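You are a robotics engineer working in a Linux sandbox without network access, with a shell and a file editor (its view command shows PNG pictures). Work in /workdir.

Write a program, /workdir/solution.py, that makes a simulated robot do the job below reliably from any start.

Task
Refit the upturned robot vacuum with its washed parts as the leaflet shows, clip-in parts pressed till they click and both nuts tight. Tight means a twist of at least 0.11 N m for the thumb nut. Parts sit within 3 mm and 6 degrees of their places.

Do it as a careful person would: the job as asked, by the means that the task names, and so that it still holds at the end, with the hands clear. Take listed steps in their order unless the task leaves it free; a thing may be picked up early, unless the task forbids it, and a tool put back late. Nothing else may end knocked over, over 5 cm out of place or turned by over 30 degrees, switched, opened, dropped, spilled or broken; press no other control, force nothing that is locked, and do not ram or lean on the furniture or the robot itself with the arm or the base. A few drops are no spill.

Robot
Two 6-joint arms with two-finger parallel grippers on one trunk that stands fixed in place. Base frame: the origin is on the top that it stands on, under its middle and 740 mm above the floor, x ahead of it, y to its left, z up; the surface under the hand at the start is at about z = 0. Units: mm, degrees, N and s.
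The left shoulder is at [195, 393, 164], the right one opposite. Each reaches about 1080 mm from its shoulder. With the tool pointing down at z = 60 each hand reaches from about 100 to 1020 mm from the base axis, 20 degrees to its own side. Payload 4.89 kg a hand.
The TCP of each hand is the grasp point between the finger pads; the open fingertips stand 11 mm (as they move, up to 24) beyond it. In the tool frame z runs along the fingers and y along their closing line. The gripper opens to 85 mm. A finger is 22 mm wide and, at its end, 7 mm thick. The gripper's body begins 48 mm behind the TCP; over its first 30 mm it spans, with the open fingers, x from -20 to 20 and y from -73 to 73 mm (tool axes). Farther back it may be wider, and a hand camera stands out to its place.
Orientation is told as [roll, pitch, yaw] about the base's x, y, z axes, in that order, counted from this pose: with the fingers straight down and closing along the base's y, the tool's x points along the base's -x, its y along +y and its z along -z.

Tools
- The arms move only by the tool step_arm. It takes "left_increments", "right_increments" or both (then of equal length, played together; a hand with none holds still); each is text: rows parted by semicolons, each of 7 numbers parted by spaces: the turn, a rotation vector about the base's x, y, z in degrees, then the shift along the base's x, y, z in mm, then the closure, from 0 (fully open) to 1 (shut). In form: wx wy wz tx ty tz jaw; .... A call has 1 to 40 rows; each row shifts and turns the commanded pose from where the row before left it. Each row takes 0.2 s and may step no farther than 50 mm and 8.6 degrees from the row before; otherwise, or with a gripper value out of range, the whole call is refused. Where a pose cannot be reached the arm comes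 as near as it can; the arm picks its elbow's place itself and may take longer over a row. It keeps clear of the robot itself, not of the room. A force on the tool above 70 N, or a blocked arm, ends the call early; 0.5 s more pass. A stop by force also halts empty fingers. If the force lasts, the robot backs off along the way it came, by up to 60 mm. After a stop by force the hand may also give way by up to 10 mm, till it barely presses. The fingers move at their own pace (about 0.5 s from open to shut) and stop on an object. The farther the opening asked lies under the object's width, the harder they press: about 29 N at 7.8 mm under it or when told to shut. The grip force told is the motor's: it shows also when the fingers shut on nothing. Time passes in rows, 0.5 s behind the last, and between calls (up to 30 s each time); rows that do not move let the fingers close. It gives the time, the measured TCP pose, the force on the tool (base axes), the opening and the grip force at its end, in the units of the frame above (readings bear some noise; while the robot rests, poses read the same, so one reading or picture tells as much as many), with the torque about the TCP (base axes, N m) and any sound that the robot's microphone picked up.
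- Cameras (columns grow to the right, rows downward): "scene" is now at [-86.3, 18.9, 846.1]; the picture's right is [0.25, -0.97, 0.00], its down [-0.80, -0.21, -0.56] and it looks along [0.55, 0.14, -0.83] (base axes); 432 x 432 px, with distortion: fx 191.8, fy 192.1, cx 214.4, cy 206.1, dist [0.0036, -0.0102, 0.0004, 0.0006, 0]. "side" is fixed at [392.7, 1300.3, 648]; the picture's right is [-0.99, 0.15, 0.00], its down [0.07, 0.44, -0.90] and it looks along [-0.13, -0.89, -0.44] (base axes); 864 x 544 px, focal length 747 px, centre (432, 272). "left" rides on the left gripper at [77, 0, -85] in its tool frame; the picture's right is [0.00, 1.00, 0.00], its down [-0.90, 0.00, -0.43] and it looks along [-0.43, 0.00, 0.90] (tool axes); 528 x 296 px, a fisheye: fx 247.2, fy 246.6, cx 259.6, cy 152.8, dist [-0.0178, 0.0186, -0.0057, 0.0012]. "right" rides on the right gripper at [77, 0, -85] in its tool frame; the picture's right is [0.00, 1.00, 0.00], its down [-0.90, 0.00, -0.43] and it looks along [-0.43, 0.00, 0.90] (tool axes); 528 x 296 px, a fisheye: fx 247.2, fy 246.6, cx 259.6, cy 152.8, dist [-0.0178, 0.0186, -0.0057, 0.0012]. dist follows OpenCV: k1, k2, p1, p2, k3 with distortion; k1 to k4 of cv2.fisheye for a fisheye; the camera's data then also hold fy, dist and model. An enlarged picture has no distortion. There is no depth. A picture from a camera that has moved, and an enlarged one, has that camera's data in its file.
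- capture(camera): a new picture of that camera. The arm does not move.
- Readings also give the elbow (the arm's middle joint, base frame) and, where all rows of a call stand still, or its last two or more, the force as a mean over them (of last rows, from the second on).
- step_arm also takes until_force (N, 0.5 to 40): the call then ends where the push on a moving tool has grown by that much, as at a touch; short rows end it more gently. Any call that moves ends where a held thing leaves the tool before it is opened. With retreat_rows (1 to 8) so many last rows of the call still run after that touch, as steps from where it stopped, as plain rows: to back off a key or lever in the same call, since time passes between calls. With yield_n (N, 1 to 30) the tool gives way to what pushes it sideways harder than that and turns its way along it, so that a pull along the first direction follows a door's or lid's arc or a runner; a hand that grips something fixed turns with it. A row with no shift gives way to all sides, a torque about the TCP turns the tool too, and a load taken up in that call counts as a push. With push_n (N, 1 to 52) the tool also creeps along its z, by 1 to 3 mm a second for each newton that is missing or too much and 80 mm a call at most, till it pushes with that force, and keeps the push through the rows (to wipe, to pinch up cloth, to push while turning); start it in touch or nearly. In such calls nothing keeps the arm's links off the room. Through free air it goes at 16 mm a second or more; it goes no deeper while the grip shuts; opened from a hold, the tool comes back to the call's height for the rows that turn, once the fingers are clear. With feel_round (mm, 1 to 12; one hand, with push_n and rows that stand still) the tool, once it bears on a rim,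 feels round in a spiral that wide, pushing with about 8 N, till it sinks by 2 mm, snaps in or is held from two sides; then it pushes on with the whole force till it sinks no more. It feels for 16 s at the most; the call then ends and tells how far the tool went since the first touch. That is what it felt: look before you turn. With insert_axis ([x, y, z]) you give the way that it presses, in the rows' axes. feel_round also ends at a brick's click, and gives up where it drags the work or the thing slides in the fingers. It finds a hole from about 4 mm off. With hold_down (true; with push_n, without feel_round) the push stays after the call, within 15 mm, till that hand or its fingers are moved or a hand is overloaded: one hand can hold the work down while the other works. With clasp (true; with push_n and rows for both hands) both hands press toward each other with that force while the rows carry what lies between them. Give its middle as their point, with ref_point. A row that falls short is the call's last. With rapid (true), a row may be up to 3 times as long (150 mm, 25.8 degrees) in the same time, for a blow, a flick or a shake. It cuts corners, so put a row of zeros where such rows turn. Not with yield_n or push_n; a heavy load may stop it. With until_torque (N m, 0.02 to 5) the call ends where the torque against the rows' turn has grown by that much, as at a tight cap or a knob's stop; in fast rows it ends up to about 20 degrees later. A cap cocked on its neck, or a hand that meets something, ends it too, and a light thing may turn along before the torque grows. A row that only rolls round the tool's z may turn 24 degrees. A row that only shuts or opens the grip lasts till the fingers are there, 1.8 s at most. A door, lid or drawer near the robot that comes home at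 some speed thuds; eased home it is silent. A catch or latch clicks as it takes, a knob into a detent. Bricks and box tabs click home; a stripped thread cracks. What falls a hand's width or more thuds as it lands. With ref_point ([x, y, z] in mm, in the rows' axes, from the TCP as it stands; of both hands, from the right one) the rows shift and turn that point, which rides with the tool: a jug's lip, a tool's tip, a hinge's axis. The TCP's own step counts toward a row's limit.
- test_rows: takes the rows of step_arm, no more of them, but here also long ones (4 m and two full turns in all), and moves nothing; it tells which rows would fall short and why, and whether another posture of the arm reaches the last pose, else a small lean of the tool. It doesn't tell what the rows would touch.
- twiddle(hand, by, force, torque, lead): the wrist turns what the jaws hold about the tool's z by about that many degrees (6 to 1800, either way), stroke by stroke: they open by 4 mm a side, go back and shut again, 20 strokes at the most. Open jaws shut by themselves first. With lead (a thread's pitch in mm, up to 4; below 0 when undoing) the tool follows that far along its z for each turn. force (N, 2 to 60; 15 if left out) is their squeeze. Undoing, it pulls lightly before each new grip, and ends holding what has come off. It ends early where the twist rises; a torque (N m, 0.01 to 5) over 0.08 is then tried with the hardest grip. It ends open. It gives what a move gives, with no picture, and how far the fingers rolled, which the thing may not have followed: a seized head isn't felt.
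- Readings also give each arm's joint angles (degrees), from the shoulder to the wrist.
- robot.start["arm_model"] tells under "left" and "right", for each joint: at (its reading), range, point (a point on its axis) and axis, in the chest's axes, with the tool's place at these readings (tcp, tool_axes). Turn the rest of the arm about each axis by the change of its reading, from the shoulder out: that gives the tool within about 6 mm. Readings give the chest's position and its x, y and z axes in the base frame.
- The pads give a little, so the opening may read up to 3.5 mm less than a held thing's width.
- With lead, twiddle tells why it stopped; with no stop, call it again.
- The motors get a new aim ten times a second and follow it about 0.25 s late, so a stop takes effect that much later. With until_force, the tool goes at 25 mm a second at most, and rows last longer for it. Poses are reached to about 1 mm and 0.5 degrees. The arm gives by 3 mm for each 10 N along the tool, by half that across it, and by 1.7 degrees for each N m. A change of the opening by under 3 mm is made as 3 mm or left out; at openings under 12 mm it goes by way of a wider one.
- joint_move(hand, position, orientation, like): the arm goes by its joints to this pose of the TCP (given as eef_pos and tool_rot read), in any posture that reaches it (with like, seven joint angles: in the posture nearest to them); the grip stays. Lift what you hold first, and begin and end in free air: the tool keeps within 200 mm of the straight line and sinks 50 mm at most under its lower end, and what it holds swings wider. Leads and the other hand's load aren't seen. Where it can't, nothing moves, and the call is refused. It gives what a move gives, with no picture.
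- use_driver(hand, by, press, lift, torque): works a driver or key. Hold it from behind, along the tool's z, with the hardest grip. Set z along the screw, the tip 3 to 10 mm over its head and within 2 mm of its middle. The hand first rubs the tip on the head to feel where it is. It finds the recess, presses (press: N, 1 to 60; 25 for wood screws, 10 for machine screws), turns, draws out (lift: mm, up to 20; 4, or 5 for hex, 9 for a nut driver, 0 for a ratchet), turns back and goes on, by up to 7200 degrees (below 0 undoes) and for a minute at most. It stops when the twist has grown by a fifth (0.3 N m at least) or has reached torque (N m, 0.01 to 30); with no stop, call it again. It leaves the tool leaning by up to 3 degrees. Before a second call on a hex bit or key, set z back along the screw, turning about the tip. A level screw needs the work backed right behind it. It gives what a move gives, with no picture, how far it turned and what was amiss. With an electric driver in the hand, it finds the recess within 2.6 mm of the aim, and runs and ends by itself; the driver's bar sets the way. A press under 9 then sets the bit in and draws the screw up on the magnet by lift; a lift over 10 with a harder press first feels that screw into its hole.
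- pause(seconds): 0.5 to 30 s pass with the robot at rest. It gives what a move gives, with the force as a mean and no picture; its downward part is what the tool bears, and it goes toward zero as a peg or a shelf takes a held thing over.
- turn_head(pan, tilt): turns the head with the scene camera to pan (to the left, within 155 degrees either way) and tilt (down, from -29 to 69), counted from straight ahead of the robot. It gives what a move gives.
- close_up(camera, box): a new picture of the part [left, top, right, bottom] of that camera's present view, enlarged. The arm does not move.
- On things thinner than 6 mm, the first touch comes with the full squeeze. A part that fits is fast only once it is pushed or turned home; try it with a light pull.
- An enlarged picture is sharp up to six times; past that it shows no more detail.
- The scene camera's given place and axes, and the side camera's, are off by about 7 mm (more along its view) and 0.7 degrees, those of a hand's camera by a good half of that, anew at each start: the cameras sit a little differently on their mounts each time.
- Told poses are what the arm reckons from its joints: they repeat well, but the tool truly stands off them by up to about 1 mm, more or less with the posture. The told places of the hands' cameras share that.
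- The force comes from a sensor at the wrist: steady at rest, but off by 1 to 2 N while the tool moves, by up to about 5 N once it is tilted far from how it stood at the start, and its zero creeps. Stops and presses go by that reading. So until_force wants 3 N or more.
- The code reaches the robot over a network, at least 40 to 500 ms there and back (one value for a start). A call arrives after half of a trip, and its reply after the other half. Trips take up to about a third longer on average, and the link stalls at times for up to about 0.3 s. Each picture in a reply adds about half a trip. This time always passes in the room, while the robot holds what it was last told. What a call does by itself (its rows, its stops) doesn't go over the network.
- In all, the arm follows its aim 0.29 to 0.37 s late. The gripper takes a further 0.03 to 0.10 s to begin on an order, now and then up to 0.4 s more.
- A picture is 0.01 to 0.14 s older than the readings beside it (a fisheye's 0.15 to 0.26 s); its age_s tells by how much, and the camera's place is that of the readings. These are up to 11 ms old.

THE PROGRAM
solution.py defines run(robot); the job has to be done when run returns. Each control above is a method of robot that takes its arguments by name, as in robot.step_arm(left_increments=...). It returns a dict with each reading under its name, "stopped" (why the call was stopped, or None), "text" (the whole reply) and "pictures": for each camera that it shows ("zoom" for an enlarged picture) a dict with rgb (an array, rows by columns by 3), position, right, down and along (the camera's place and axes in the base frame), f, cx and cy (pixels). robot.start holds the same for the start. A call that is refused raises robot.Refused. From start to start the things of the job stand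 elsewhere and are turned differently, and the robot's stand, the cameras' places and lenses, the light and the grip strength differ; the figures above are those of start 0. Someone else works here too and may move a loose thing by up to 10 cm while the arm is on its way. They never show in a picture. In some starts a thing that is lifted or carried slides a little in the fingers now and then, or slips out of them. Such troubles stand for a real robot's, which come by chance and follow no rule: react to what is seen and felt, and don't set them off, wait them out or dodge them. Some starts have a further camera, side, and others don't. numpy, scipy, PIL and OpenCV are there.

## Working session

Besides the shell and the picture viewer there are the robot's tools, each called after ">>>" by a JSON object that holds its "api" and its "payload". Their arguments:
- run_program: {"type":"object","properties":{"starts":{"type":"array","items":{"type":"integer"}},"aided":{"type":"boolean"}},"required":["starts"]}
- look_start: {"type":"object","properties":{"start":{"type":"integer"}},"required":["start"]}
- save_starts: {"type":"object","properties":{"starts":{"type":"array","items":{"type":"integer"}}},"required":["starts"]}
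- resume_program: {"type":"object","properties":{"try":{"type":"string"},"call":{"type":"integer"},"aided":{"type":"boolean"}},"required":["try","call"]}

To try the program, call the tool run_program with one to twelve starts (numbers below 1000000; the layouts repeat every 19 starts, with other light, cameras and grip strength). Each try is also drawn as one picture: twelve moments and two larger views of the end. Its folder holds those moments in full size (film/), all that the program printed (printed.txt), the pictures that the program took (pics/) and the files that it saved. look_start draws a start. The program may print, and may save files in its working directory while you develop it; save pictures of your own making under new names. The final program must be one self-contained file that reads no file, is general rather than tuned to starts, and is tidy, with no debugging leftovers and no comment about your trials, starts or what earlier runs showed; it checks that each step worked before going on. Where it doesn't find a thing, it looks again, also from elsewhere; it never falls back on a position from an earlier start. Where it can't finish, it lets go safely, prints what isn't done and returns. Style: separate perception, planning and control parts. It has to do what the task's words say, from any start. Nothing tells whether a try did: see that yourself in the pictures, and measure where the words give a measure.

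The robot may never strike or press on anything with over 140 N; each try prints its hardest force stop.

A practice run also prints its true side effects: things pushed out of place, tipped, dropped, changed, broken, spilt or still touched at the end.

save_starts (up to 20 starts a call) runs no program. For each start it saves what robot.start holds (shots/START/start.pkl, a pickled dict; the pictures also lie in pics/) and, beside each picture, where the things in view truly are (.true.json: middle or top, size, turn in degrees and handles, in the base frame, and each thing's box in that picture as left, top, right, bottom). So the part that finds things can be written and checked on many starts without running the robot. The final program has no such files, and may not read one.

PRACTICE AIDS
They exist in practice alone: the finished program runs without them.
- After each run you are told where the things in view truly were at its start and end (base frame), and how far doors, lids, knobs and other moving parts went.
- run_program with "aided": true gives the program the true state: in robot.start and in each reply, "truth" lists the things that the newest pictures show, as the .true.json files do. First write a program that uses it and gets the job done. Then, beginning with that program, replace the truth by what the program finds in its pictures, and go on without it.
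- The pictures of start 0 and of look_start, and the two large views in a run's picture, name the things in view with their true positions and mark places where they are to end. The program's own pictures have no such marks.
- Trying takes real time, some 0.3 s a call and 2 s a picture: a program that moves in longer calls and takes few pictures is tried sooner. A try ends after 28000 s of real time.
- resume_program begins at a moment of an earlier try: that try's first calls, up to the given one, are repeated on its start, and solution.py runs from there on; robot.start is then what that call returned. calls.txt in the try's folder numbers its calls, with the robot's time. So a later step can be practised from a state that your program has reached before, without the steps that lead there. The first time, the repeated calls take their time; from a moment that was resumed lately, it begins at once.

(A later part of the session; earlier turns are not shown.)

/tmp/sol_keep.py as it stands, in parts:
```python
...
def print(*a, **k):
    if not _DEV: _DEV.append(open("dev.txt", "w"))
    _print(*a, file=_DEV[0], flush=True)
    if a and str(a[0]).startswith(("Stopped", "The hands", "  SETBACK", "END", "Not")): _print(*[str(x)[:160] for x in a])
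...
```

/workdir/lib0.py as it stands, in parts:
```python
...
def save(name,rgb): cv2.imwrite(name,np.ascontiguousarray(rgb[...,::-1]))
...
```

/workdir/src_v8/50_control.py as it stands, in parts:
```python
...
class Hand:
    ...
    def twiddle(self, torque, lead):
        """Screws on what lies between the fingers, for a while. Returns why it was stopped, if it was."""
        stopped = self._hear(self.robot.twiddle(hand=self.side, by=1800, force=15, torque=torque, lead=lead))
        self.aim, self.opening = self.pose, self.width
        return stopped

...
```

View /workdir/m.png

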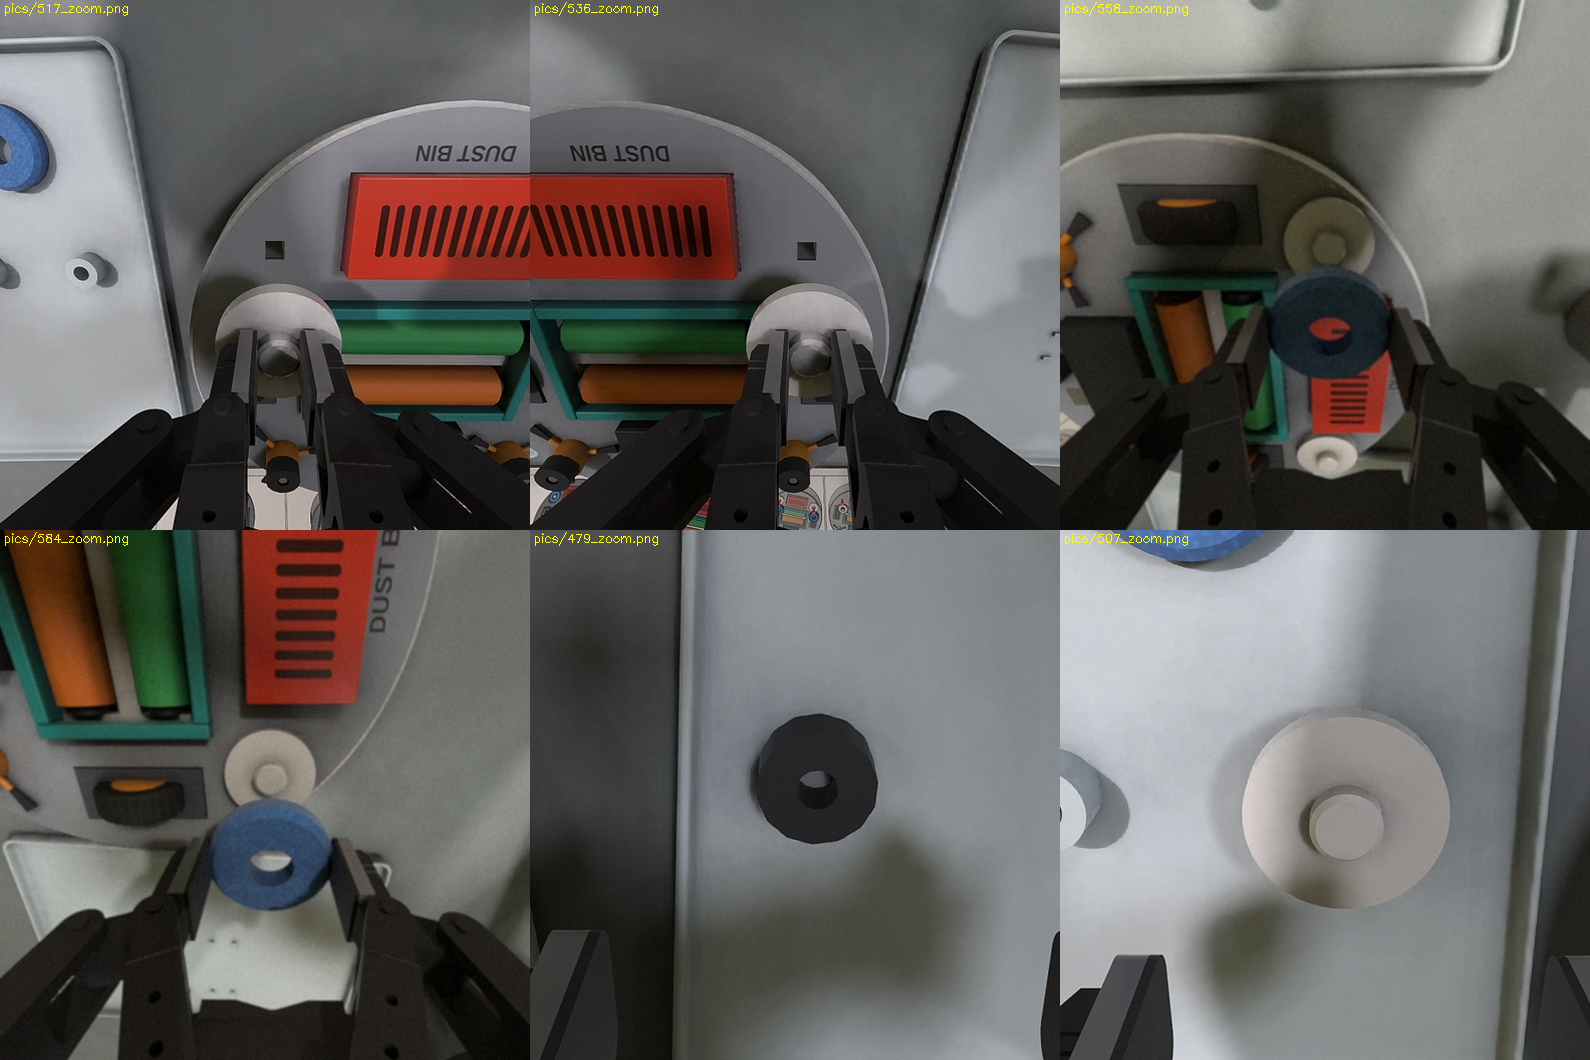

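```bash
cd /workdir && cat hooks.py | head -80; cat dev.py | head -80; grep -n -i "twiddle" runs/039_start90/log.txt | cut -c1-400 | head -20
```

```text
hook(Scout, "find_vacuum", lambda s, r: note("vacuum", r))
hook(Scout, "calibrate")
hook(Scout, "survey", before=lambda s, side, *a: print("  survey", side, a, "#%d" % SPY[0].count))
hook(Scout, "remembered", lambda s, r, kind: note("rough " + kind.name, r[1]))
hook(Scout, "rough_place")
hook(Scout, "spot", lambda s, r, kind, pose: note(("spot " if r else "MISSED ") + kind.name, r or (SEARCHED[0] if SEARCHED else None)))
hook(Scout, "anchor", lambda s, r, *a: note("anchor", r))
def _grip(s, r, kind, grasp):
    fit = LAST[-1]; expected = centred(s.hand.pose, grasp)
    note(("gripped " if r else "NOT GRIPPED ") + kind.name, fit)
    print("   width", s.hand.width, "grip", s.hand.reading("grip_force"), "vs expected", difference(invert(s.hand.pose) @ expected, invert(s.hand.pose) @ fit.seen))
hook(Scout, "check_grip", _grip)
def _load(s, r, load):
    note("held " + load.kind.name, r)
    print("   slide", difference(load.gripped, invert(s.hand.pose) @ r.pose), "width", s.hand.width, "SLID" if np.abs(difference(load.gripped, load.held)).max() > 1 else "")
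hook(Scout, "check_load", _load)
def _seat(s, r, kind, pose): note("seated " + kind.name, r); print("   off", difference(pose, r.pose))
hook(Scout, "check_seat", _seat)
REF = [np.eye(4)]
def state(h): return "#%d" % SPY[0].count, difference(REF[0], h.pose).round(1), h.reading("wrist_force"), h.width
def _setref(s, goal): REF[0] = goal @ invert(s.load.held)
hook(Job, "lower", lambda s, r, goal: print("  lower ->", r), _setref)
def _gref(s, kind, grasp): REF[0] = grasp.tool; print("  grip by", s.hand.side, "yaw %.0f lean %.0f" % (tool_yaw(REF[0]), 180 - tilt(REF[0])), "#%d" % SPY[0].count)
hook(Job, "grip", lambda s, r, *a: s.load or print("  GRIP FAILED", *state(s.hand)), _gref)
hook(Hand, "feel", lambda s, r, legs, force: r and print("    feel", force, r, *state(s)))
hook(Hand, "feel_round", lambda s, r: print("    FEEL_ROUND", *state(s), s.reply["text"].split("\n")[-2:]))
hook(Hand, "twiddle", lambda s, r, *a: print("    twiddle", r, *state(s)))
hook(Job, "push_home", lambda s, r, *a: print("  pushed to %.1f" % r))
hook(Job, "drag_closer", lambda s, r, kind, pose: print("  DRAG", brief(pose), brief(r)))
hook(Job, "put_back", lambda s, r: snapshot("put back"), before=lambda s: print("  PUT BACK"))
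for _n in ("take", "put_in", "secure", "line_up", "tighten", "begin"): hook(Job, _n)
hook(Job, "recover", before=lambda s: (print("  RECOVER", brief(s.hand.pose), "t=%.1f" % SPY[0].last["time"]), snapshot("trouble")))
def _fit(s, kind, seat):
    print("==", kind.name, seat, "#%d" % SPY[0].count, "t=%.0f" % SPY[0].last["time"])
hook(Job, "fit", before=_fit)
_init = Job.__init__
def _newinit(s, robot): JOB.append(s); _init(s, robot)
Job.__init__ = _newinit
def _final(s):
    if s.load: return
    s.hand.opening = WIDEST
    view = s.scout.overlook(carry(s.scout.vacuum, TOP * Z), 300, 170)
    cv2.imwrite("final.jpg", view.image[..., ::-1].astype(np.uint8))
    print("END fitted", len(s.scout.fitted), "t=%.0f" % SPY[0].last["time"])
hook(Job, "withdraw", before=_final)
import pickle, traceback, functools, sys
np.set_printoptions(precision=2, suppress=True, linewidth=170)
_DEV = []; _print = print
def print(*a, **k):
    if not _DEV: _DEV.append(open("dev.txt", "w"))
    _print(*a, file=_DEV[0], flush=True)
    if a and str(a[0]).startswith(("Stopped", "The hands", "  SETBACK", "END", "Not")): _print(*[str(x)[:160] for x in a])
_N = [0]; JOB = []; SPY = []
def brief(p): return np.r_[p[:3, 3], heading(p)].round(1)
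def note(label, fit):
    _N[0] += 1
    if fit is None or not hasattr(fit, "view"):
        print("  [-] %s nothing" % label); return
    view, shape, pose = fit.view, fit.shape, fit.seen
    print("  [%d] %s %s tilt %.1f s%.2f n%.0f c%.2f" % (_N[0], label, brief(pose), tilt(pose), fit.support, fit.amount, fit.colour))
    im = np.ascontiguousarray((255 * (view.image[..., ::-1] / 255.) ** .75).astype(np.uint8))
    t = Trace(view, shape, pose, .8); seen = invert(view.camera) @ pose
    if len(t.points):
        ok = (np.abs(t.misfit(seen)) < .35 + .6 / t.scale) & (t.weights > .05)
        for u, o in zip(view.pixels(carry(seen, t.points)), ok):
            cv2.circle(im, tuple(int(a * 16) for a in u), 18, (0, 255, 0) if o else (255, 0, 255), -1, cv2.LINE_AA, 4)
    cv2.putText(im, "%d %s s%.2f c%.2f" % (_N[0], label, fit.support, fit.colour), (3, im.shape[0] - 8), 0, .55, (0, 255, 255), 1)
    cv2.imwrite("n%03d.jpg" % _N[0], im)
    pickle.dump(dict(label=label, pic=view.serial, camera=view.camera, scale=view.scale, pose=pose, hand=view.hand_state, support=fit.support,
                     fitted=len(JOB[0].scout.fitted), vacuum=JOB[0].scout.vacuum), open("n%03d.pkl" % _N[0], "wb"))
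_refine = refine; LAST = []
def refine(view, shape, *a, **k):
    fit = _refine(view, shape, *a, **k); fit.view, fit.shape, fit.seen = view, shape, fit.pose; LAST[:] = LAST[-3:] + [fit]; return fit
_search = search; SEARCHED = []
def search(*a, **k):
    SEARCHED[:] = _search(*a, **k); return list(SEARCHED)
_calibrate = calibrate
def calibrate(views, poses, shape):
    r = _calibrate(views, poses, shape); print("  mount", r[0].round(2), "vacuum", brief(r[1]), "strays", round(r[2], 2), "views", len(views)); return r
def hook(cls, name, after=None, before=None):
    f = getattr(cls, name)
    @functools.wraps(f)
    def g(self, *a, **k):
        if before: before(self, *a, **k)
        try: r = f(self, *a, **k)
        except Setback as e:
            if not hasattr(e, "told"): e.told = 1; print("  SETBACK in %s #%d: %s" % (name, SPY[0].count, e))
            raise
        if after: after(self, r, *a, **k)
        return r
    setattr(cls, name, g)
def _seen(self, v, *a): v.serial = self.robot.count; v.hand_state = (self.side, self.width, self.pose)
hook(Hand, "look", _seen)
def snapshot(label, hand=None):
    hand = hand or JOB[0].hand
    v = hand.look(carry(hand.pose, 100 * Z), 250); f = Fit(np.eye(4), 0, 0); f.view, f.shape, f.seen = v, NUT.shape, np.eye(4); note(label, f)
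class Spy:
    def __init__(s, robot, start=None): s.robot, s.start, s.count, s.log = robot, start or robot.start, 0, open("log.txt", "w"); s.Refused = robot.Refused; SPY.append(s); s.last = s.start
    def __getattr__(s, name):
        def call(**kw):
            r = getattr(s.robot, name)(**kw); s.count += 1
            side = JOB[0].hand.side if JOB else "right"; other = "left" if side == "right" else "right"
            text = " | ".join(l for l in r["text"].split("\n") if not l.startswith((other, "chest", "head ")))
            s.log.write("#%d %s %s\n   -> %s\n" % (s.count, name, {k: (v if len(str(v)) < 150 else "%d rows .. %s" % (v.count(";") + 1, v[-50:])) for k, v in kw.items()}, text)); s.log.flush()
            if "time" in r: s.last = r
            if r.get("stopped") and "as much as was asked" not in r["stopped"]: print("  STOPPED #%d" % s.count, r["stopped"])
            if r.get("heard"): print("  HEARD #%d" % s.count, r["heard"])
            return r
        return call
787:#394 twiddle {'hand': 'right', 'by': 1800, 'force': 15, 'torque': 0.16, 'lead': 1.25}
789:#395 twiddle {'hand': 'right', 'by': 1800, 'force': 15, 'torque': 0.16, 'lead': 1.25}
791:#396 twiddle {'hand': 'right', 'by': 1800, 'force': 15, 'torque': 0.16, 'lead': 1.25}
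835:#418 twiddle {'hand': 'right', 'by': 1800, 'force': 15, 'torque': 0.16, 'lead': 1.25}
837:#419 twiddle {'hand': 'right', 'by': 1800, 'force': 15, 'torque': 0.16, 'lead': 1.25}
839:#420 twiddle {'hand': 'right', 'by': 1800, 'force': 15, 'torque': 0.16, 'lead': 1.25}
```

```bash
cd /workdir && cat src/40_planning.py; cat mkresume.py
```

```text
# ======================================================================================
# Planning
# ======================================================================================

DOWN = spin(Y, 180)     # the tool with its fingers straight down, closing along y
CLEAR = 112.0           # fingers and parts travel with their lowest point this high
LOOKOUT = 72.0          # a part is looked at from this high over its grip
WRIST = 242.0           # this far behind the TCP
LEANS = (-25, 40)       # how far the tool may lean, close over a tray
FEET = {"left": np.array([60, 420]), "right": np.array([60, -420])}     # where the arms stand


def tool_pose(position, yaw=0.0, lean=0.0):
    """A lean tips the wrist away from the camera's side."""
    return shift(*position) @ spin(Z, yaw) @ spin(Y, lean) @ DOWN


def tool_yaw(pose):
    return np.degrees(np.arctan2(-pose[0, 1], pose[1, 1]))


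def lean_of(pose):
    return np.degrees(np.arctan2(pose[2, 0], -pose[2, 2]))


def excess_lean(pose):
    return lean_of(pose) - np.clip(lean_of(pose), *LEANS)


def backed(tool, distance):
    """The tool drawn up, square to its closing line."""
    return shift(*distance * unit(Z - tool[2, 1] * tool[:3, 1])) @ tool


@dataclass
class Grasp:
    touch: Touch
    part: np.ndarray
    hold: np.ndarray    # the tool's pose in the part's frame

    @property
    def tool(self):
        return self.part @ self.hold


def touching(touch, turn=0.0, lean=0.0):
    """The tool's pose, in a part's frame, that puts the fingertips at their place."""
    corner = 11 * abs(np.sin(np.radians(lean)))
    return tool_pose(touch.tip + corner * Z, touch.turn + turn, lean) @ shift(z=-fingertip(touch.width))


def symmetries(kind, pose):
    """The poses in which the part looks as it does in this one."""
    return [pose @ spin(Z, turn) for turn in np.arange(0, 360, kind.period or 30)]


def awkwardness(tool):
    """Grows with the tool's lean and as the camera swings away from the robot's side."""
    lean = np.degrees(np.arccos(np.clip(-tool[2, 2], -1, 1)))
    return lean + 0.05 * abs(tool_yaw(tool)) + 10 * (abs(tool_yaw(tool)) > 110)


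def distinct(grasps):
    return list({tuple(np.round(grasp.tool, 2).ravel()): grasp for grasp in grasps}.values())


def tool_choices(kind, touch, pose):
    """Ways to put the fingertips at their place on a part, the easiest first."""
    grasps = [Grasp(touch, part, touching(touch, flip, lean))
              for part in symmetries(kind, pose) for flip in (0, 180) for lean in kind.leans]
    return sorted(distinct(grasps), key=lambda grasp: awkwardness(grasp.tool))


def clamping_choices(kind, pose):
    """Grasps that close along the line round which a part fell, at various leans."""
    if not kind.period:
        pose = pose @ spin(Z, np.degrees(np.arctan2(pose[2, 1], pose[2, 0])))
    grasps = []
    for touch, part, flip in product(kind.clamps, symmetries(kind, pose), (0, 180)):
        square = tool_pose(touch.tip, touch.turn + flip)
        lean = lean_of(part @ square)
        if abs((part @ square)[2, 1]) < 0.5:
            grasps += [Grasp(touch, part, square @ spin(Y, other - lean) @ shift(z=6 - fingertip(touch.width)))
                       for other in {np.clip(lean, *LEANS), *LEANS, 0} if abs(other - lean) < abs(lean) + 26]
    for grasp in grasps:
        sunk = kind.shape.footing(pose)[2] + 1.5 - lowest_tip(grasp.tool, grasp.touch.width)
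        grasp.hold = invert(grasp.part) @ raised(grasp.tool, max(sunk, 0))
    return distinct(grasps)


def crowding(grasp, vacuum):
    """Grows as the vacuum's wall stands in the way of the open fingers or of the camera's line of sight."""
    half = grasp.touch.width / 2 + 25
    points = carry(invert(vacuum) @ grasp.tool, np.array(grid((-20, 20), (-half, 0, half), -28) + [(40, 0, -28)]))
    return 3 * np.maximum(RADIUS - np.hypot(*points[:, :2].T), 0) @ (points[:, 2] < TOP + 10)


def grip_choices(kind, pose, failed, vacuum):
    """Grasps of a loose part, the easiest first; those like the tool's failed poses come later."""
    def cost(grasp):
        likeness = [(invert(tool) @ grasp.tool).diagonal()[:2] for tool in failed
                    if np.linalg.norm(tool[:3, 3] - grasp.tool[:3, 3]) < 30]
        repeating = sum(30 * (x > 0.99) + 20 * y ** 2 for x, y in likeness)
        return awkwardness(grasp.tool) + crowding(grasp, vacuum) + repeating

    def righting(grasp):
        """Grows with the lean that stands the part up, most where that puts the camera under the tool."""
        lean = lean_of(grasp.hold)
        return 2 * abs(lean) + 200 * (lean < -55) + 100 * abs(grasp.tool[2, 1])

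    if kind.clamps and tilt(pose) > 20:
        return sorted(clamping_choices(kind, pose), key=lambda grasp: cost(grasp) + righting(grasp))
    return sorted(tool_choices(kind, kind.grip, pose), key=cost)


def seat_choices(kind, seat, held):
    """Poses of a held part at its seat, the easiest first; held is its pose in the tool's frame."""
    if kind.period:
        choices = symmetries(kind, seat)
    else:
        choices = [seat @ spin(Z, turn - tool_yaw(invert(held))) for turn in kind.turns]
    return sorted(choices, key=lambda pose: awkwardness(pose @ invert(held)))


def tipped(shape, goal, held):
    """The goal tipped as far as spares the tool too great a lean. Let go, the part drops back onto its foot.

    For a part that was gripped upside down the tool leans farther, the more so if the part is wide.
    """
    tool = goal @ invert(held)
    tip = excess_lean(tool)
    tip -= np.clip(tip - 45, 0, 35 if shape.radius > 20 else 20)
    return shift(*shape.footing(goal)) @ shape.resting(tool @ spin(Y, -tip) @ held)


def rest_choices(kind, shape, place, held):
    """Poses in which to let go of a held part at that place, the easiest first."""
    return sorted((tipped(shape, pose, held) for pose in symmetries(kind, place)),
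                  key=lambda pose: awkwardness(pose @ invert(held)))


def dragging_choices(kind, pose):
    """Tool poses that put the fingertips on top of a flat part, the easiest first."""
    point = carry(pose, np.array([8, 0, kind.push.tip[2]]))
    return [touching(Touch(point + offset * Y, yaw, 14), 0, lean)
            for offset in (0, -15) for lean in (15, 30) for yaw in (-45, -30, -60, 0)]


def turned_like(kind, pose, other):
    """Of the poses in which the part looks the same, the one turned most like the other pose."""
    if kind is NUT and pose[:3, 2] @ other[:3, 2] < 0:
        pose = pose @ OVERTURNED
    gap = heading(invert(pose) @ other)
    return pose @ spin(Z, gap - wrap(gap, kind.period) if kind.period else gap)


def centred(tool, grasp):
    """Where a part ends up when fingers shut on it: in their middle and square to them."""
    slack = (invert(tool) @ grasp.tool)[:3, 3]
    return tool @ shift(slack[0], 0, slack[2]) @ invert(grasp.hold)


def hovering(kind, goal, held):
    """The tool's pose from which the camera sees a held part and its seat."""
    tool = goal @ invert(held)
    return shift(*20 * unit(-tool[:3, 0] * [1, 1, 0])) @ raised(tool, max(CLEAR, kind.entry + 40) - goal[2, 3])


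def lowest_tip(tool, opening):
    return carry(tool, np.array(grid((-11, 11), (0,), fingertip(opening))))[:, 2].min()


def has_room(tool, side, vacuum):
    """Whether the wrist keeps off the vacuum and the leaflet that leans behind it, and the forearm off the bench.

    The forearm's end hangs low when the tool points away from the arm's foot.
    """
    ahead, aside, height = carry(tool, -WRIST * Z) - vacuum[:3, 3]
    return (ahead < 60 + 0.6 * height and (height > 140 or np.hypot(ahead, aside) > RADIUS + 90)
            and unit(tool[:2, 3] - FEET[side]) @ tool[:2, 2] < 0.66)


def remoteness(place, side):
    """How far the place is from the middle of that arm's reach."""
    return abs(np.linalg.norm(place[:2, 3] - FEET[side]) - 480)


def sides_by_ease(point):
    """Both sides; the right one comes first unless only the left hand gets there upright."""
    upright = {side: 255 < np.linalg.norm(point[:2] - foot) < 870 for side, foot in FEET.items()}
    return ("left", "right") if upright["left"] and not upright["right"] else ("right", "left")


def straight(start, goal, stride, swing, middle_yaw):
    """Poses on the way to the goal; the tool's yaw stays within half a turn of the middle yaw."""
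    yaws = [middle_yaw + wrap(tool_yaw(pose) - middle_yaw) for pose in (start, goal)]
    first, last = (stepped(pose, np.r_[0, 0, 0, 0, 0, -yaw]) for pose, yaw in zip((start, goal), yaws))
    change = difference(first, last)
    turn = np.hypot(yaws[1] - yaws[0], np.linalg.norm(change[3:]))
    count = int(np.ceil(max(np.linalg.norm(change[:3]) / stride, turn / swing, 1)))
    return [stepped(stepped(first, t * change), np.r_[0, 0, 0, 0, 0, yaws[0] + t * (yaws[1] - yaws[0])])
            for t in np.arange(1, count + 1) / count]


def over_and_down(start, goal, hang):
    """Corners of a way that crosses above everything; hang is how far things reach below the TCP."""
    height = CLEAR + hang
    if np.linalg.norm(goal[:2, 3] - start[:2, 3]) < 8 and np.abs(difference(start, goal)[3:]).max() < 8:
        return [goal]
    up, over = (raised(pose, max(0.0, height - pose[2, 3])) for pose in (start, goal))
    return [pose for pose, low in ((up, start), (over, goal)) if low[2, 3] < height] + [goal]


def tool_by_joints(model, chest, joints):
    """The tool's pose for these joint angles."""
    pose = np.eye(4)
    for angle, at, point, axis in zip(joints, model["at"], model["point"], model["axis"]):
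        pose = pose @ shift(*point) @ spin(np.array(axis), angle - at) @ invert(shift(*point))
    tool = shift(*model["tcp"])
    tool[:3, :3] = Rotation.from_matrix(np.array(model["tool_axes"]).T).as_matrix()
    return shift(*chest) @ pose @ tool
"""mkresume.py START RUNDIR SIDE NFITTED BODYFILE"""
import sys,pickle,re,numpy as np
start,run,side,n,body=sys.argv[1:6]
s=pickle.load(open(f'shots/{start}/start.pkl','rb'))
def plain(v):
    if isinstance(v,dict): return {k:plain(x) for k,x in v.items() if k not in('rgb','text','truth')}
    if isinstance(v,np.ndarray): return v.tolist()
    if isinstance(v,(list,tuple)): return [plain(x) for x in v]
    return v.item() if hasattr(v,'item') else v
base=plain(s); base['pictures']={k:base['pictures'][k] for k in('left','right')}
ms=re.findall(r'mount \[(.*?)\] vacuum \[(.*?)\]',open(run+'/dev.txt').read())
mounts=[[float(x) for x in m[0].split()] for m in ms]; vac=[float(x) for x in ms[0][1].split()]
open('resume.py','w').write(f'''BASE = {base!r}
for _s in ("left", "right"): BASE["pictures"][_s]["rgb"] = np.zeros((296, 528, 3))
def run(robot):
    spy = Spy(robot, BASE); job = Job(spy); spy.last = robot.start
    for h, m in zip(("right", "left"), {mounts!r}): job.crew.hands[h].mount = np.array(m)
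    for h in job.crew.hands.values(): h.reply = robot.start; h.aim = h.pose; h.opening = h.width
    job.crew.active = job.crew.hands["{side}"]; job.crew.away = job.crew.hands["{'left' if side=='right' else 'right'}"]
    job.scout.vacuum = shift({vac[0]}, {vac[1]}, 0) @ spin(Z, {vac[3]}); job.scout.fitted = list(LEAFLET[:{n}])
'''+''.join('    '+l for l in open(body)))
```

```bash
cd /workdir && sed -n 783,800p runs/039_start90/log.txt | cut -c1-700; for d in runs/039_start* runs/030_start*; do echo $d; grep -A9 "== thumb nut" $d/dev.txt | grep -E "twiddle|feel 6" | cut -c1-170; grep -E "twiddle" $d/dev.txt | cut -c1-200 | grep -v None; done | head -100
```

```text
#392 step_arm {'right_increments': '-0.0 -0.0 0.0 -0.5 0.0 -0.5 0.812; 0.0 0.0 0.0 0.0 0.0 0.0 0.812'}
   -> time: 733.5 | right_eef_pos: [450.2, -89.3, 123.9] | right_tool_rot: [-0.4, -0.1, 0.3] | right_wrist_force: [-0.8, 0.4, -0.1] | right_wrist_torque: [-0.03, -0.15, 0.01] | right_grip_width: 24.9 | right_grip_force: 34.5 | right_joint angles: [25.3, 9.2, 0.0, 114.4, 123.6, 90.4, 25.0] | right_elbow: [118.9, -385.1, 583.8] | right joints allow a turn about the tool's z of: [150.0, -200.0]
#393 step_arm {'right_increments': '15 rows .. -0.0 -1.3 0.812; -0.0 -0.0 0.0 0.0 -0.0 -1.4 0.812', 'until_force': 6}
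   -> time: 735.9 | right_eef_pos: [449.8, -89.2, 114.6] | right_tool_rot: [-0.4, -0.1, 0.3] | right_wrist_force: [-0.3, 0.1, 0.4] | right_wrist_torque: [-0.01, -0.04, 0.02] | right_grip_width: 24.9 | right_grip_force: 34.0 | right_joint angles: [25.3, 10.0, 0.0, 115.2, 125.1, 90.4, 25.0] | right_elbow: [124.0, -382.0, 583.2] | right joints allow a turn about the tool's z of: [150.0, -200.0] | stopped in row 9 (right hand): the force on the tool changed by as much as was asked; the commanded pose now lies on the row's line, as far along as the tool got
#394 twiddle {'hand': 'right', 'by': 1800, 'force': 15, 'torque': 0.16, 'lead': 1.25}
   -> time: 798.5 | right_eef_pos: [449.3, -89.8, 111.6] | right_tool_rot: [-0.8, 0.0, -130.2] | right_wrist_force: [-0.6, 0.4, -0.3] | right_mean force: [-0.48, 0.37, -0.4] | right_wrist_torque: [-0.04, -0.1, 0.01] | right_grip_width: 37.5 | right_grip_force: 0.1 | right_joint angles: [24.8, 10.1, 0.0, 115.5, 125.3, 89.3, 155.0] | right_elbow: [124.9, -382.0, 582.0] | fingers rolled: 1030.0 | strokes: 7
#395 twiddle {'hand': 'right', 'by': 1800, 'force': 15, 'torque': 0.16, 'lead': 1.25}
   -> time: 859.2 | right_eef_pos: [448.9, -89.4, 108.0] | right_tool_rot: [-0.2, 0.3, -130.3] | right_wrist_force: [-0.5, -0.2, -0.1] | right_mean force: [-0.3, -0.23, -0.09] | right_wrist_torque: [0.06, -0.11, -0.01] | right_grip_width: 37.5 | right_grip_force: 0.1 | right_joint angles: [25.0, 10.3, 0.0, 116.2, 126.6, 89.7, 155.3] | right_elbow: [126.0, -381.9, 582.1] | fingers rolled: 900.0 | strokes: 6
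#396 twiddle {'hand': 'right', 'by': 1800, 'force': 15, 'torque': 0.16, 'lead': 1.25}
   -> time: 892.8 | right_eef_pos: [448.3, -90.0, 106.7] | right_tool_rot: [0.5, -0.5, 49.4] | right_wrist_force: [-0.7, 0.1, 0.2] | right_mean force: [-0.63, -0.02, 0.16] | right_wrist_torque: [0.01, -0.11, -0.01] | right_grip_width: 37.2 | right_grip_force: 0.1 | right_joint angles: [24.8, 10.2, 0.0, 116.4, 126.9, 89.3, -24.6] | right_elbow: [126.0, -381.9, 582.1] | fingers rolled: 228.0 | strokes: 4 | stopped: the twist at the wrist rose to the torque asked for
#397 step_arm {'right_increments': '0.0 0.0 0.0 0.0 0.0 0.0 0.635; 0.0 0.0 0.0 0.0 0.0 0.0 0.635'}
   -> time: 894.1 | right_eef_pos: [448.3, -90.0, 106.7] | right_tool_rot: [0.5, -0.5, 49.4] | right_wrist_force: [-0.6, 0.1, 0.0] | right_mean force: [-0.63, -0.05, 0.13] | right_wrist_torque: [0.0, -0.1, -0.01] | right_grip_width: 31.2 | right_grip_force: 0.1 | right_joint angles: [24.8, 10.2, 0.0, 116.4, 126.9, 89.3, -24.6] | right_elbow: [126.0, -381.9, 582.1] | right joints allow a turn about the tool's z of: [200.0, -150.0]
#398 step_arm {'right_increments': '6 rows .. 0 0.0 0.0 0.0 0.635; 0.0 0.0 0.0 0.0 0.0 0.0 0.635'}
   -> time: 896.0 | right_eef_pos: [448.3, -90.0, 136.3] | right_tool_rot: [0.5, -0.5, 49.4] | right_wrist_force: [-0.5, -0.3, -0.3] | right_mean force: [-0.45, -0.21, -0.16] | right_wrist_torque: [0.09, -0.1, -0.02] | right_grip_width: 31.2 | right_grip_force: 0.1 | right_joint angles: [24.8, 7.7, 0.0, 114.2, 122.2, 89.3, -24.6] | right_elbow: [109.1, -390.0, 584.8] | right joints allow a turn about the tool's z of: [200.0, -150.0]
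#399 test_rows {'right_increments': '5 rows .. 0.0 -24.8 0.882; -0.0 0.0 -0.0 0.0 0.0 -25.0 0.882'}
   -> every row is in reach
#400 step_arm {'right_increments': '11 rows .. 0 0.0 -0.0 0.882; -0.0 0.0 -0.0 0.0 0.0 -0.0 0.882'}
   -> time: 898.9 | right_eef_pos: [450.2, -88.5, 142.0] | right_tool_rot: [0.2, -0.2, -0.1] | right_wrist_force: [-0.3, 0.0, 0.8] | right_mean force: [0.09, -0.06, 0.4] | right_wrist_torque: [0.01, -0.05, 0.05] | right_grip_width: 10.5 | right_grip_force: 0.1 | right_joint angles: [25.1, 7.7, 0.0, 113.3, 121.2, 89.9, 25.2] | right_elbow: [107.9, -390.1, 585.0] | right joints allow a turn about the tool's z of: [150.0, -200.0]
runs/039_start100
    feel 6 True #404 [ 0.2 -0.5  6.6 -0.1  0.2  0. ] [0.2, -1.3, 0.6] 24.8
    feel 6 True #427 [-0.1 -0.3  6.9 -0.  -0.   0.4] [-0.5, -2.1, 0.4] 24.8
    twiddle the twist at the wrist rose to the torque asked for #407 [-1.6 -1.6 -0.4  0.6 -0.2 49.7] [-0.1, -1.6, -0.1] 38.1
    twiddle the twist at the wrist rose to the torque asked for #430 [-0.9  0.2 -0.1 -0.7  0.3 49.7] [0.1, -2.1, -0.7] 37.1
runs/039_start101
    feel 6 True #388 [-0.  -0.1  7.2  0.1  0.2 -0.1] [-0.7, 0.3, 0.0] 24.8
    feel 6 True #412 [ 0.  -0.2  7.3 -0.1 -0.  -0.1] [0.1, 0.9, 0.9] 24.8
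    twiddle the twist at the wrist rose to the torque asked for #391 [-0.5 -0.8 -1.5 -0.5 -1.5 10.2] [-0.4, 1.2, 0.2] 36.4
    twiddle the twist at the wrist rose to the torque asked for #415 [-0.7  0.5  0.4 -0.5 -1.3 45.8] [0.1, 0.8, -0.5] 37.2
runs/039_start90
    feel 6 True #393 [-0.2 -0.2  6.9 -0.4 -0.1  0.3] [-0.3, 0.1, 0.4] 24.9
    twiddle the twist at the wrist rose to the torque asked for #396 [-1.7 -1.  -1.   0.7 -0.2 49.4] [-0.7, 0.1, 0.2] 37.2
    twiddle the twist at the wrist rose to the torque asked for #420 [-0.9  0.1  0.6 -0.5  0.6 42.8] [0.1, -0.3, -1.0] 37.5
runs/039_start91
    feel 6 True #421 [ 0.2 -0.1  7.1 -0.2 -0.1  0.2] [1.0, -0.5, 1.2] 24.8
    twiddle the twist at the wrist rose to the torque asked for #424 [-1.  -1.4 -1.2 -0.2  1.  21.5] [0.8, 1.2, 0.8] 35.2
    twiddle the twist at the wrist rose to the torque asked for #447 [-0.8  0.2 -2.5 -0.4  0.1 30.7] [0.8, 1.1, 0.5] 35.5
runs/039_start92
    feel 6 True #393 [ 0.4  0.1  7.  -0.1 -0.   0. ] [0.2, 0.4, 0.2] 24.8
    twiddle the twist at the wrist rose to the torque asked for #371 [-1.5 -1.2 -1.3  0.3  0.4 36. ] [0.6, -0.1, 0.4] 35.6
    twiddle the twist at the wrist rose to the torque asked for #396 [-0.5  0.1 -1.  -0.  -0.5 36.3] [0.3, 0.6, -0.2] 36.4
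runs/039_start93
    feel 6 True #418 [ 0.1  0.   7.5  0.   0.2 -0.3] [-0.3, 0.3, 1.0] 24.9
    twiddle the twist at the wrist rose to the torque asked for #395 [-1.5 -1.4  0.8  0.6 -0.8 12.5] [-0.6, 0.1, 0.2] 37.2
    twiddle the twist at the wrist rose to the torque asked for #421 [ 0.1  0.3  1.6 -0.6 -0.1 46.4] [-0.4, 0.3, 0.2] 37.6
runs/039_start94
    twiddle the twist at the wrist rose to the torque asked for #442 [-1.9 -1.3 -0.6  0.5 -0.2 47.7] [-0.3, 0.5, 0.3] 37.7
    twiddle the twist at the wrist rose to the torque asked for #507 [-1.2 -0.2 -0.6 -0.4 -0.1 44.6] [-0.3, 0.4, 0.2] 37.7
runs/039_start95
    feel 6 True #427 [ 0.1  0.1  7.2 -0.   0.   0.2] [0.1, 0.3, 0.9] 24.5
    twiddle the twist at the wrist rose to the torque asked for #407 [-3.1 -1.5 -1.   0.5  0.1 64.4] [0.0, 0.3, 0.2] 35.3
    twiddle the twist at the wrist rose to the torque asked for #430 [-0.9  0.4 -0.3 -0.7  0.  50.9] [0.1, 0.1, 0.0] 35.3
runs/039_start96
    twiddle the twist at the wrist rose to the torque asked for #494 [-1.8 -1.2 -1.2 -0.5  0.6 27.6] [0.7, -0.2, 0.4] 36.9
    twiddle the twist at the wrist rose to the torque asked for #522 [-0.7 -0.1  0.6  0.7 -0.4 17.6] [0.4, 0.0, 1.4] 37.2
runs/039_start97
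    feel 6 True #383 [ 0.2 -0.2  6.8  0.1  0.1 -0.2] [0.0, -0.2, 1.2] 24.8
    feel 6 True #408 [ 0.5 -0.1  7.2  0.   0.1 -0. ] [0.3, 0.3, 1.3] 24.8
    twiddle the twist at the wrist rose to the torque asked for #386 [-0.9 -1.4 -2.1 -0.5  0.  19.5] [-0.2, 0.2, 0.4] 36.5
    twiddle the twist at the wrist rose to the torque asked for #411 [ 0.1 -0.3 -1.  -0.1 -0.3 16.8] [-0.5, 0.8, 0.8] 37.2
runs/039_start98
    feel 6 True #406 [-0.1 -0.2  7.3  0.   0.1  0.2] [-0.3, 0.8, 0.3] 24.8
    feel 6 True #430 [ 0.1  0.1  7.4 -0.1 -0.1  0. ] [0.0, 1.1, 0.6] 24.8
    twiddle the twist at the wrist rose to the torque asked for #409 [-1.6 -1.6 -0.   0.3 -1.5 33.5] [0.0, 0.3, 0.2] 37.6
    twiddle the twist at the wrist rose to the torque asked for #433 [-0.8 -0.1  0.4  0.8  0.6 29.5] [0.3, 0.8, 0.5] 37.2
runs/039_start99
    feel 6 True #429 [ 0.4  0.2  6.9  0.2 -0.2  0.1] [1.0, 0.6, 0.9] 24.8
    twiddle the twist at the wrist rose to the torque asked for #432 [-0.8 -1.  -2.4 -0.3  0.7 40.5] [0.9, 0.4, -0.3] 38.0
    twiddle the twist at the wrist rose to the torque asked for #455 [ 0.2  0.2 -1.1  0.1 -0.2 44.5] [0.9, 0.6, 0.4] 38.0
runs/030_start40
    feel 6 True #374 [-0.2  0.   7.5 -0.1 -0.2 -0.1] [0.0, 0.2, 1.2] 24.8
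    feel 6 True #399 [ 0.1 -0.2  7.7  0.1  0.   0.1] [-0.5, -0.6, 1.2] 24.8
    twiddle the twist at the wrist rose to the torque asked for #377 [-0.7 -1.4 -1.3 -0.1  0.5 26.3] [0.4, -0.5, 0.8] 37.7
    twiddle the twist at the wrist rose to the torque asked for #402 [ 0.3  0.5  2.  -0.5 -0.5 22.8] [0.0, 0.4, 1.9] 36.3
runs/030_start50
    feel 6 True #494 [ 0.2 -0.3  7.1  0.1  0.2  0.3] [0.4, 0.9, 1.0] 24.8
    feel 6 True #517 [ 0.1 -0.4  7.3  0.1  0.   0.2] [0.2, 0.7, 0.7] 24.8
    twiddle the twist at the wrist rose to the torque asked for #497 [-0.8 -0.9 -0.4 -0.4 -0.7 22.1] [-0.2, 0.7, 0.0] 35.2
    twiddle the twist at the wrist rose to the torque asked for #520 [-1.1 -0.  -1.  -0.1 -0.  22.2] [-0.1, 0.5, -0.5] 37.2
runs/030_start51
    feel 6 True #404 [-0.1  0.6  7.5 -0.1  0.   0.1] [0.0, -0.1, 0.6] 24.8
    twiddle the twist at the wrist rose to the torque asked for #382 [-2.3 -1.  -2.2 -0.5  0.3 33. ] [-0.2, -0.3, 0.7] 37.7
    twiddle the twist at the wrist rose to the torque asked for #407 [-1.3  0.9  0.3 -0.6  0.3 43.3] [-0.8, 0.3, -0.3] 37.9
runs/030_start52
    feel 6 True #373 [ 0.2  0.1  7.2  0.   0.1 -0.1] [0.3, -0.8, 0.4] 25.0
    twiddle the twist at the wrist rose to the torque asked for #376 [-0.5 -0.8 -0.6 -0.   0.4 34.4] [1.2, -0.4, 0.0] 37.4
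    twiddle the twist at the wrist rose to the torque asked for #405 [  0.1   0.2   0.6   0.5   0.4 -15.3] [1.3, -0.7, 0.2] 35.1
runs/030_start53
    feel 6 True #423 [-0.2  0.1  7.  -0.  -0.1  0.3] [0.8, -0.1, 0.5] 24.8
    twiddle the twist at the wrist rose to the torque asked for #401 [-1.2 -1.  -1.   0.4 -0.1 22.9] [0.0, -0.4, -0.1] 35.2
    twiddle the twist at the wrist rose to the torque asked for #426 [-0.8  0.4  0.3 -0.5  0.8 35.4] [0.6, -0.5, 0.4] 35.2
runs/030_start54
    feel 6 True #379 [ 0.8 -0.   6.3 -0.1 -0.5 -0.1] [0.6, -0.3, 0.6] 24.8
    feel 6 True #402 [-0.2 -0.1  7.5 -0.1  0.1  0. ] [-0.1, 0.5, 0.7] 24.8
    twiddle the twist at the wrist rose to the torque asked for #382 [ 0.1 -0.8 -2.9  0.4  0.3 91.6] [0.0, 0.6, 0.4] 36.0
    twiddle the twist at the wrist rose to the torque asked for #405 [-0.3  0.1 -1.  -0.5  0.7 21.4] [-0.1, 0.3, 0.1] 37.3
runs/030_start55
    feel 6 True #379 [-0.1 -0.4  6.8  0.   0.2  0.2] [0.7, -0.2, 0.4] 24.5
    feel 6 True #402 [-0.2  0.3  7.2 -0.2  0.2  0.2] [0.6, 0.9, 1.2] 23.2
    twiddle the twist at the wrist rose to the torque asked for #382 [-1.6 -1.6 -1.6 -0.3  0.5 40. ] [0.7, 0.0, 0.2] 35.5
    twiddle the twist at the wrist rose to the torque asked for #405 [ 0.3 -0.  -1.3 -0.  -0.9 49. ] [-0.1, 0.2, 0.1] 35.2
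runs/030_start56
    feel 6 True #459 [-0.  -0.   7.1 -0.2 -0.2 -0.1] [-0.2, 0.9, 0.4] 24.7
    feel 6 True #482 [ 0.3  0.1  7.5 -0.   0.1  0.2] [-1.0, 1.1, 0.0] 24.7
    twiddle the twist at the wrist rose to the torque asked for #462 [-2.5 -0.9 -0.8 -0.4  0.3 44.6] [-1.1, 0.5, -0.4] 38.0
    twiddle the twist at the wrist rose to the torque asked for #485 [-0.2  0.8  0.6 -1.1 -0.7 47. ] [-1.0, 0.6, -0.4] 37.2
runs/030_start57
    feel 6 True #407 [-0.2 -0.1  7.3  0.1  0.  -0.1] [-0.7, -0.1, 0.0] 24.4
    twiddle the twist at the wrist rose to the torque asked for #386 [-1.8 -0.8 -0.1 -0.1  0.3 50.5] [0.1, 0.0, -0.4] 35.2
    twiddle the twist at the wrist rose to the torque asked for #410 [-0.9  0.2  0.5 -0.7  0.  51.7] [-1.2, 0.3, -0.7] 35.2
runs/030_start58
    feel 6 True #422 [-0.3  0.1  7.5  0.1 -0.1  0.1] [0.0, 1.0, 1.4] 24.9
    twiddle the twist at the wrist rose to the torque asked for #400 [-2.1 -1.3 -0.7  0.4  0.5 33. ] [0.1, 0.9, 0.6] 37.2
    twiddle the twist at the wrist rose to the torque asked for #425 [-0.7  0.7  1.  -0.3 -0.2 22.1] [-0.1, 1.7, 0.4] 37.2
runs/030_start59
    feel 6 True #379 [-0.2 -0.1  7.2 -0.2  0.2  0.1] [0.2, 0.3, -0.4] 24.8
    feel 6 True #404 [-0.1  0.1  6.9 -0.1 -0.1  0. ] [0.2, 0.5, 0.5] 24.8
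    twiddle the twist at the wrist rose to the torque asked for #382 [-0.1 -1.  -2.3  0.5  0.9 19.4] [0.1, 0.3, -0.9] 37.2
    twiddle the twist at the wrist rose to the torque asked for #407 [ 0.1  0.3  1.2  0.4  0.1 37.9] [0.4, 0.5, -0.4] 37.9
```

```bash
cd /workdir && cat > solution.py <<'E'
def run(robot):
    r = robot.start
    print("start", r["right_eef_pos"], r["right_tool_rot"], r["right_grip_width"], r.get("stopped"))
    for i in range(4):
        r = robot.twiddle(hand="right", by=1800, force=15, torque=0.16, lead=1.25)
        print(i, r["right_eef_pos"], r["right_tool_rot"], r["right_grip_width"], r["text"].split("\n")[-3:])
        robot.close_up(camera="right", box=[190, 100, 330, 240])
        if r["stopped"]:
            break
    robot.step_arm(right_increments="0 0 0 0 0 15 0.6; 0 0 0 0 0 15 0.6; 0 0 0 0 0 15 0.2; 0 0 0 0 0 0 0.2")
    robot.capture(camera="right")
E
```

```text
(no output)
```

>>> {"api": "resume_program", "payload": {"try": "041_start103", "call": 414}}

```text
start 103: the program ran to its end; ended at 1001 s after 8 calls; force stops 0; side effects: none; picture: runs/042_start103/film.png
truly, at the start (base frame, mm): robot vacuum middle [360.0, 0.0, 46.0], turned -90.0 degrees; battery pack middle [276.0, 403.0, 28.0], turned -94.0 degrees; orange roller middle [391.0, 359.0, 18.0], turned -94.0 degrees; green roller middle [336.0, 363.0, 18.0], turned -94.0 degrees; side brush middle [479.0, 227.0, 11.0], turned -94.0 degrees; side brush middle [394.0, 234.0, 11.0], turned -94.0 degrees; dust cup middle [484.0, -258.0, 31.0], turned -89.0 degrees; foam filter middle [403.0, -235.0, 29.0], turned -89.0 degrees; pleated filter middle [405.0, -320.0, 29.0], turned -89.0 degrees; mop pad middle [227.0, -280.0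, 10.0], turned -89.0 degrees; mop pad middle [229.0, -370.0, 10.0], turned -89.0 degrees; battery cover middle [218.0, 402.0, 12.0], turned -94.0 degrees; drive module middle [237.0, 310.0, 30.0], turned -94.0 degrees; drive module middle [232.0, 244.0, 30.0], turned -94.0 degrees; castor middle [315.0, -322.0, 24.0], turned -89.0 degrees; roller guard middle [473.0, 353.0, 11.0], turned -94.0 degrees
truly, at the end (base frame, mm): robot vacuum middle [360.0, 0.0, 46.0], turned -90.0 degrees; battery pack middle [438.0, -1.0, 48.0], turned 90.0 degrees; orange roller middle [382.0, 0.0, 63.0], turned -90.0 degrees; green roller middle [339.0, 0.0, 63.0], turned -90.0 degrees; side brush middle [456.0, -89.0, 73.0], turned -90.0 degrees; side brush middle [457.0, 89.0, 73.0], turned -90.0 degrees; dust cup middle [266.0, 0.0, 51.0], turned -91.0 degrees; foam filter middle [266.0, 27.0, 53.0], turned -91.0 degrees; pleated filter middle [266.0, -26.0, 53.0], turned -90.0 degrees; mop pad middle [227.0, -280.0, 10.0], turned -89.0 degrees; mop pad middle [229.0, -370.0, 10.0], turned -89.0 degrees; battery cover middle [438.0, -1.0, 70.0], turned 90.0 degrees; drive module middle [359.0, -112.0, 66.0], turned -90.0 degrees; drive module middle [360.0, 112.0, 66.0], turned -91.0 degrees; castor middle [487.0, -1.0, 70.0], turned -89.0 degrees; roller guard middle [360.0, 0.0, 69.0], turned -90.0 degrees
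start [449.0, -88.8, 114.1] [-0.2, -0.1, 0.3] 25.0 stopped in row 10 (right hand): the force on the tool changed by as much as was asked; the commanded pose now lies on the row's line, as far along as the tool got
0 [448.9, -89.3, 110.1] [0.3, 0.0, -129.9] 37.4 ['head pan, tilt: [2.0, 59.2]', 'fingers rolled: 1030.0', 'strokes: 7']
1 [448.6, -89.5, 106.6] [0.3, -0.7, -130.1] 37.1 ['head pan, tilt: [2.0, 59.2]', 'fingers rolled: 900.0', 'strokes: 6']
2 [448.6, -89.8, 106.2] [-0.5, -0.3, 9.9] 36.3 ['fingers rolled: 203.0', 'strokes: 4', 'stopped: the twist at the wrist rose to the torque asked for']
```

```bash
cd /workdir && cp solution_v8.py solution.py; cat runs/042_start103/calls.txt | tail -12; sed -n 412,428p runs/041_start103/calls.txt; ls runs/042_start103/pics; python3 - <<'E'
from PIL import Image
im=Image.open('/workdir/runs/041_start103/film/09_1013s.png').crop((260,120,400,240)).resize((840,720),Image.LANCZOS)
im2=Image.open('/workdir/runs/041_start103/pics/517_zoom.png').crop((220,400,340,510)).resize((785,720),Image.LANCZOS)
o=Image.new('RGB',(1625,720)); o.paste(im,(0,0)); o.paste(im2,(840,0)); o.save('/workdir/m.png')
E
```

```text
411 833.2 s step_arm
412 834.5 s step_arm
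413 835.8 s step_arm
414 838.5 s step_arm
415 902.1 s twiddle
416 902.5 s close_up
417 963.8 s twiddle
418 964.1 s close_up
419 998.0 s twiddle
420 998.3 s close_up
421 1000.1 s step_arm
422 1000.4 s capture
412 834.5 s step_arm
413 835.8 s step_arm
414 838.5 s step_arm
415 901.4 s twiddle
416 962.0 s twiddle
417 994.9 s twiddle
418 996.4 s step_arm
419 998.5 s step_arm
420 998.8 s test_rows
421 1000.9 s step_arm
422 1004.6 s step_arm
423 1006.7 s step_arm
424 1008.0 s step_arm
425 1008.5 s test_rows
426 1012.4 s step_arm
427 1012.7 s close_up
428 1013.4 s test_rows
468_zoom.json
468_zoom.png
471_zoom.json
471_zoom.png
473_zoom.json
473_zoom.png
475_right.json
475_right.png
```

View /workdir/m.png

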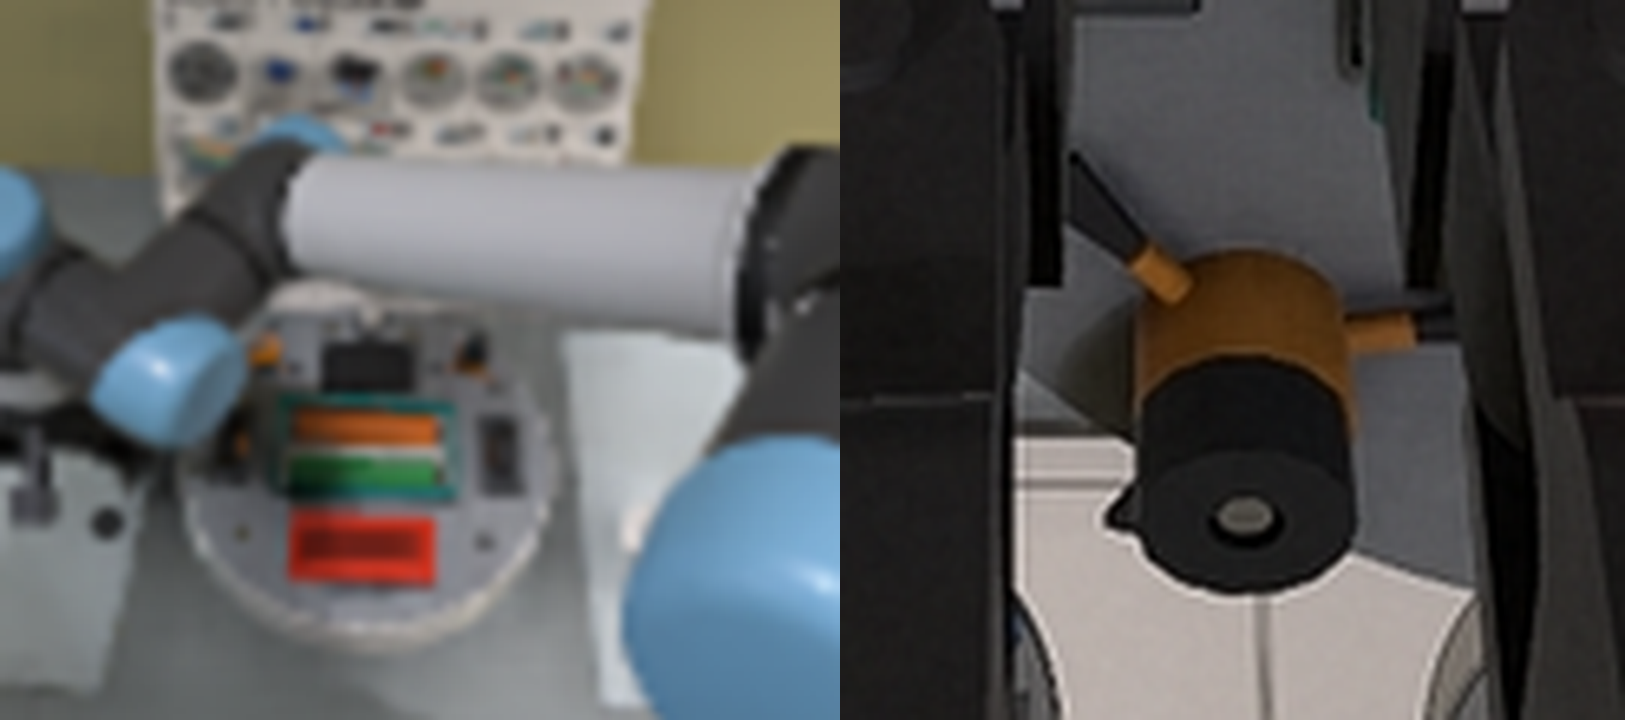

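```bash
cd /workdir && cat > solution.py <<'E'
def run(robot):
    r = robot.start
    for i in range(4):
        if i == 2:
            dz = 104.6 - r["right_eef_pos"][2]
            r = robot.step_arm(right_increments=f"0 0 0 0 0 {dz:.1f} 0.56; 0 0 0 0 0 0 0.56; 0 0 0 0 0 0 0.56")
            print("lowered", r["right_eef_pos"])
        r = robot.twiddle(hand="right", by=1800, force=15, torque=0.16, lead=1.25)
        print(i, r["right_eef_pos"], r["right_tool_rot"], r["right_grip_width"], r["text"].split("\n")[-3:])
        if r["stopped"]:
            break
    robot.step_arm(right_increments="0 0 0 0 0 15 0.6; 0 0 0 0 0 15 0.6; 0 0 0 0 0 15 0.2; 0 0 0 0 0 0 0.2")
    robot.capture(camera="right")
E
```

```text
(no output)
```

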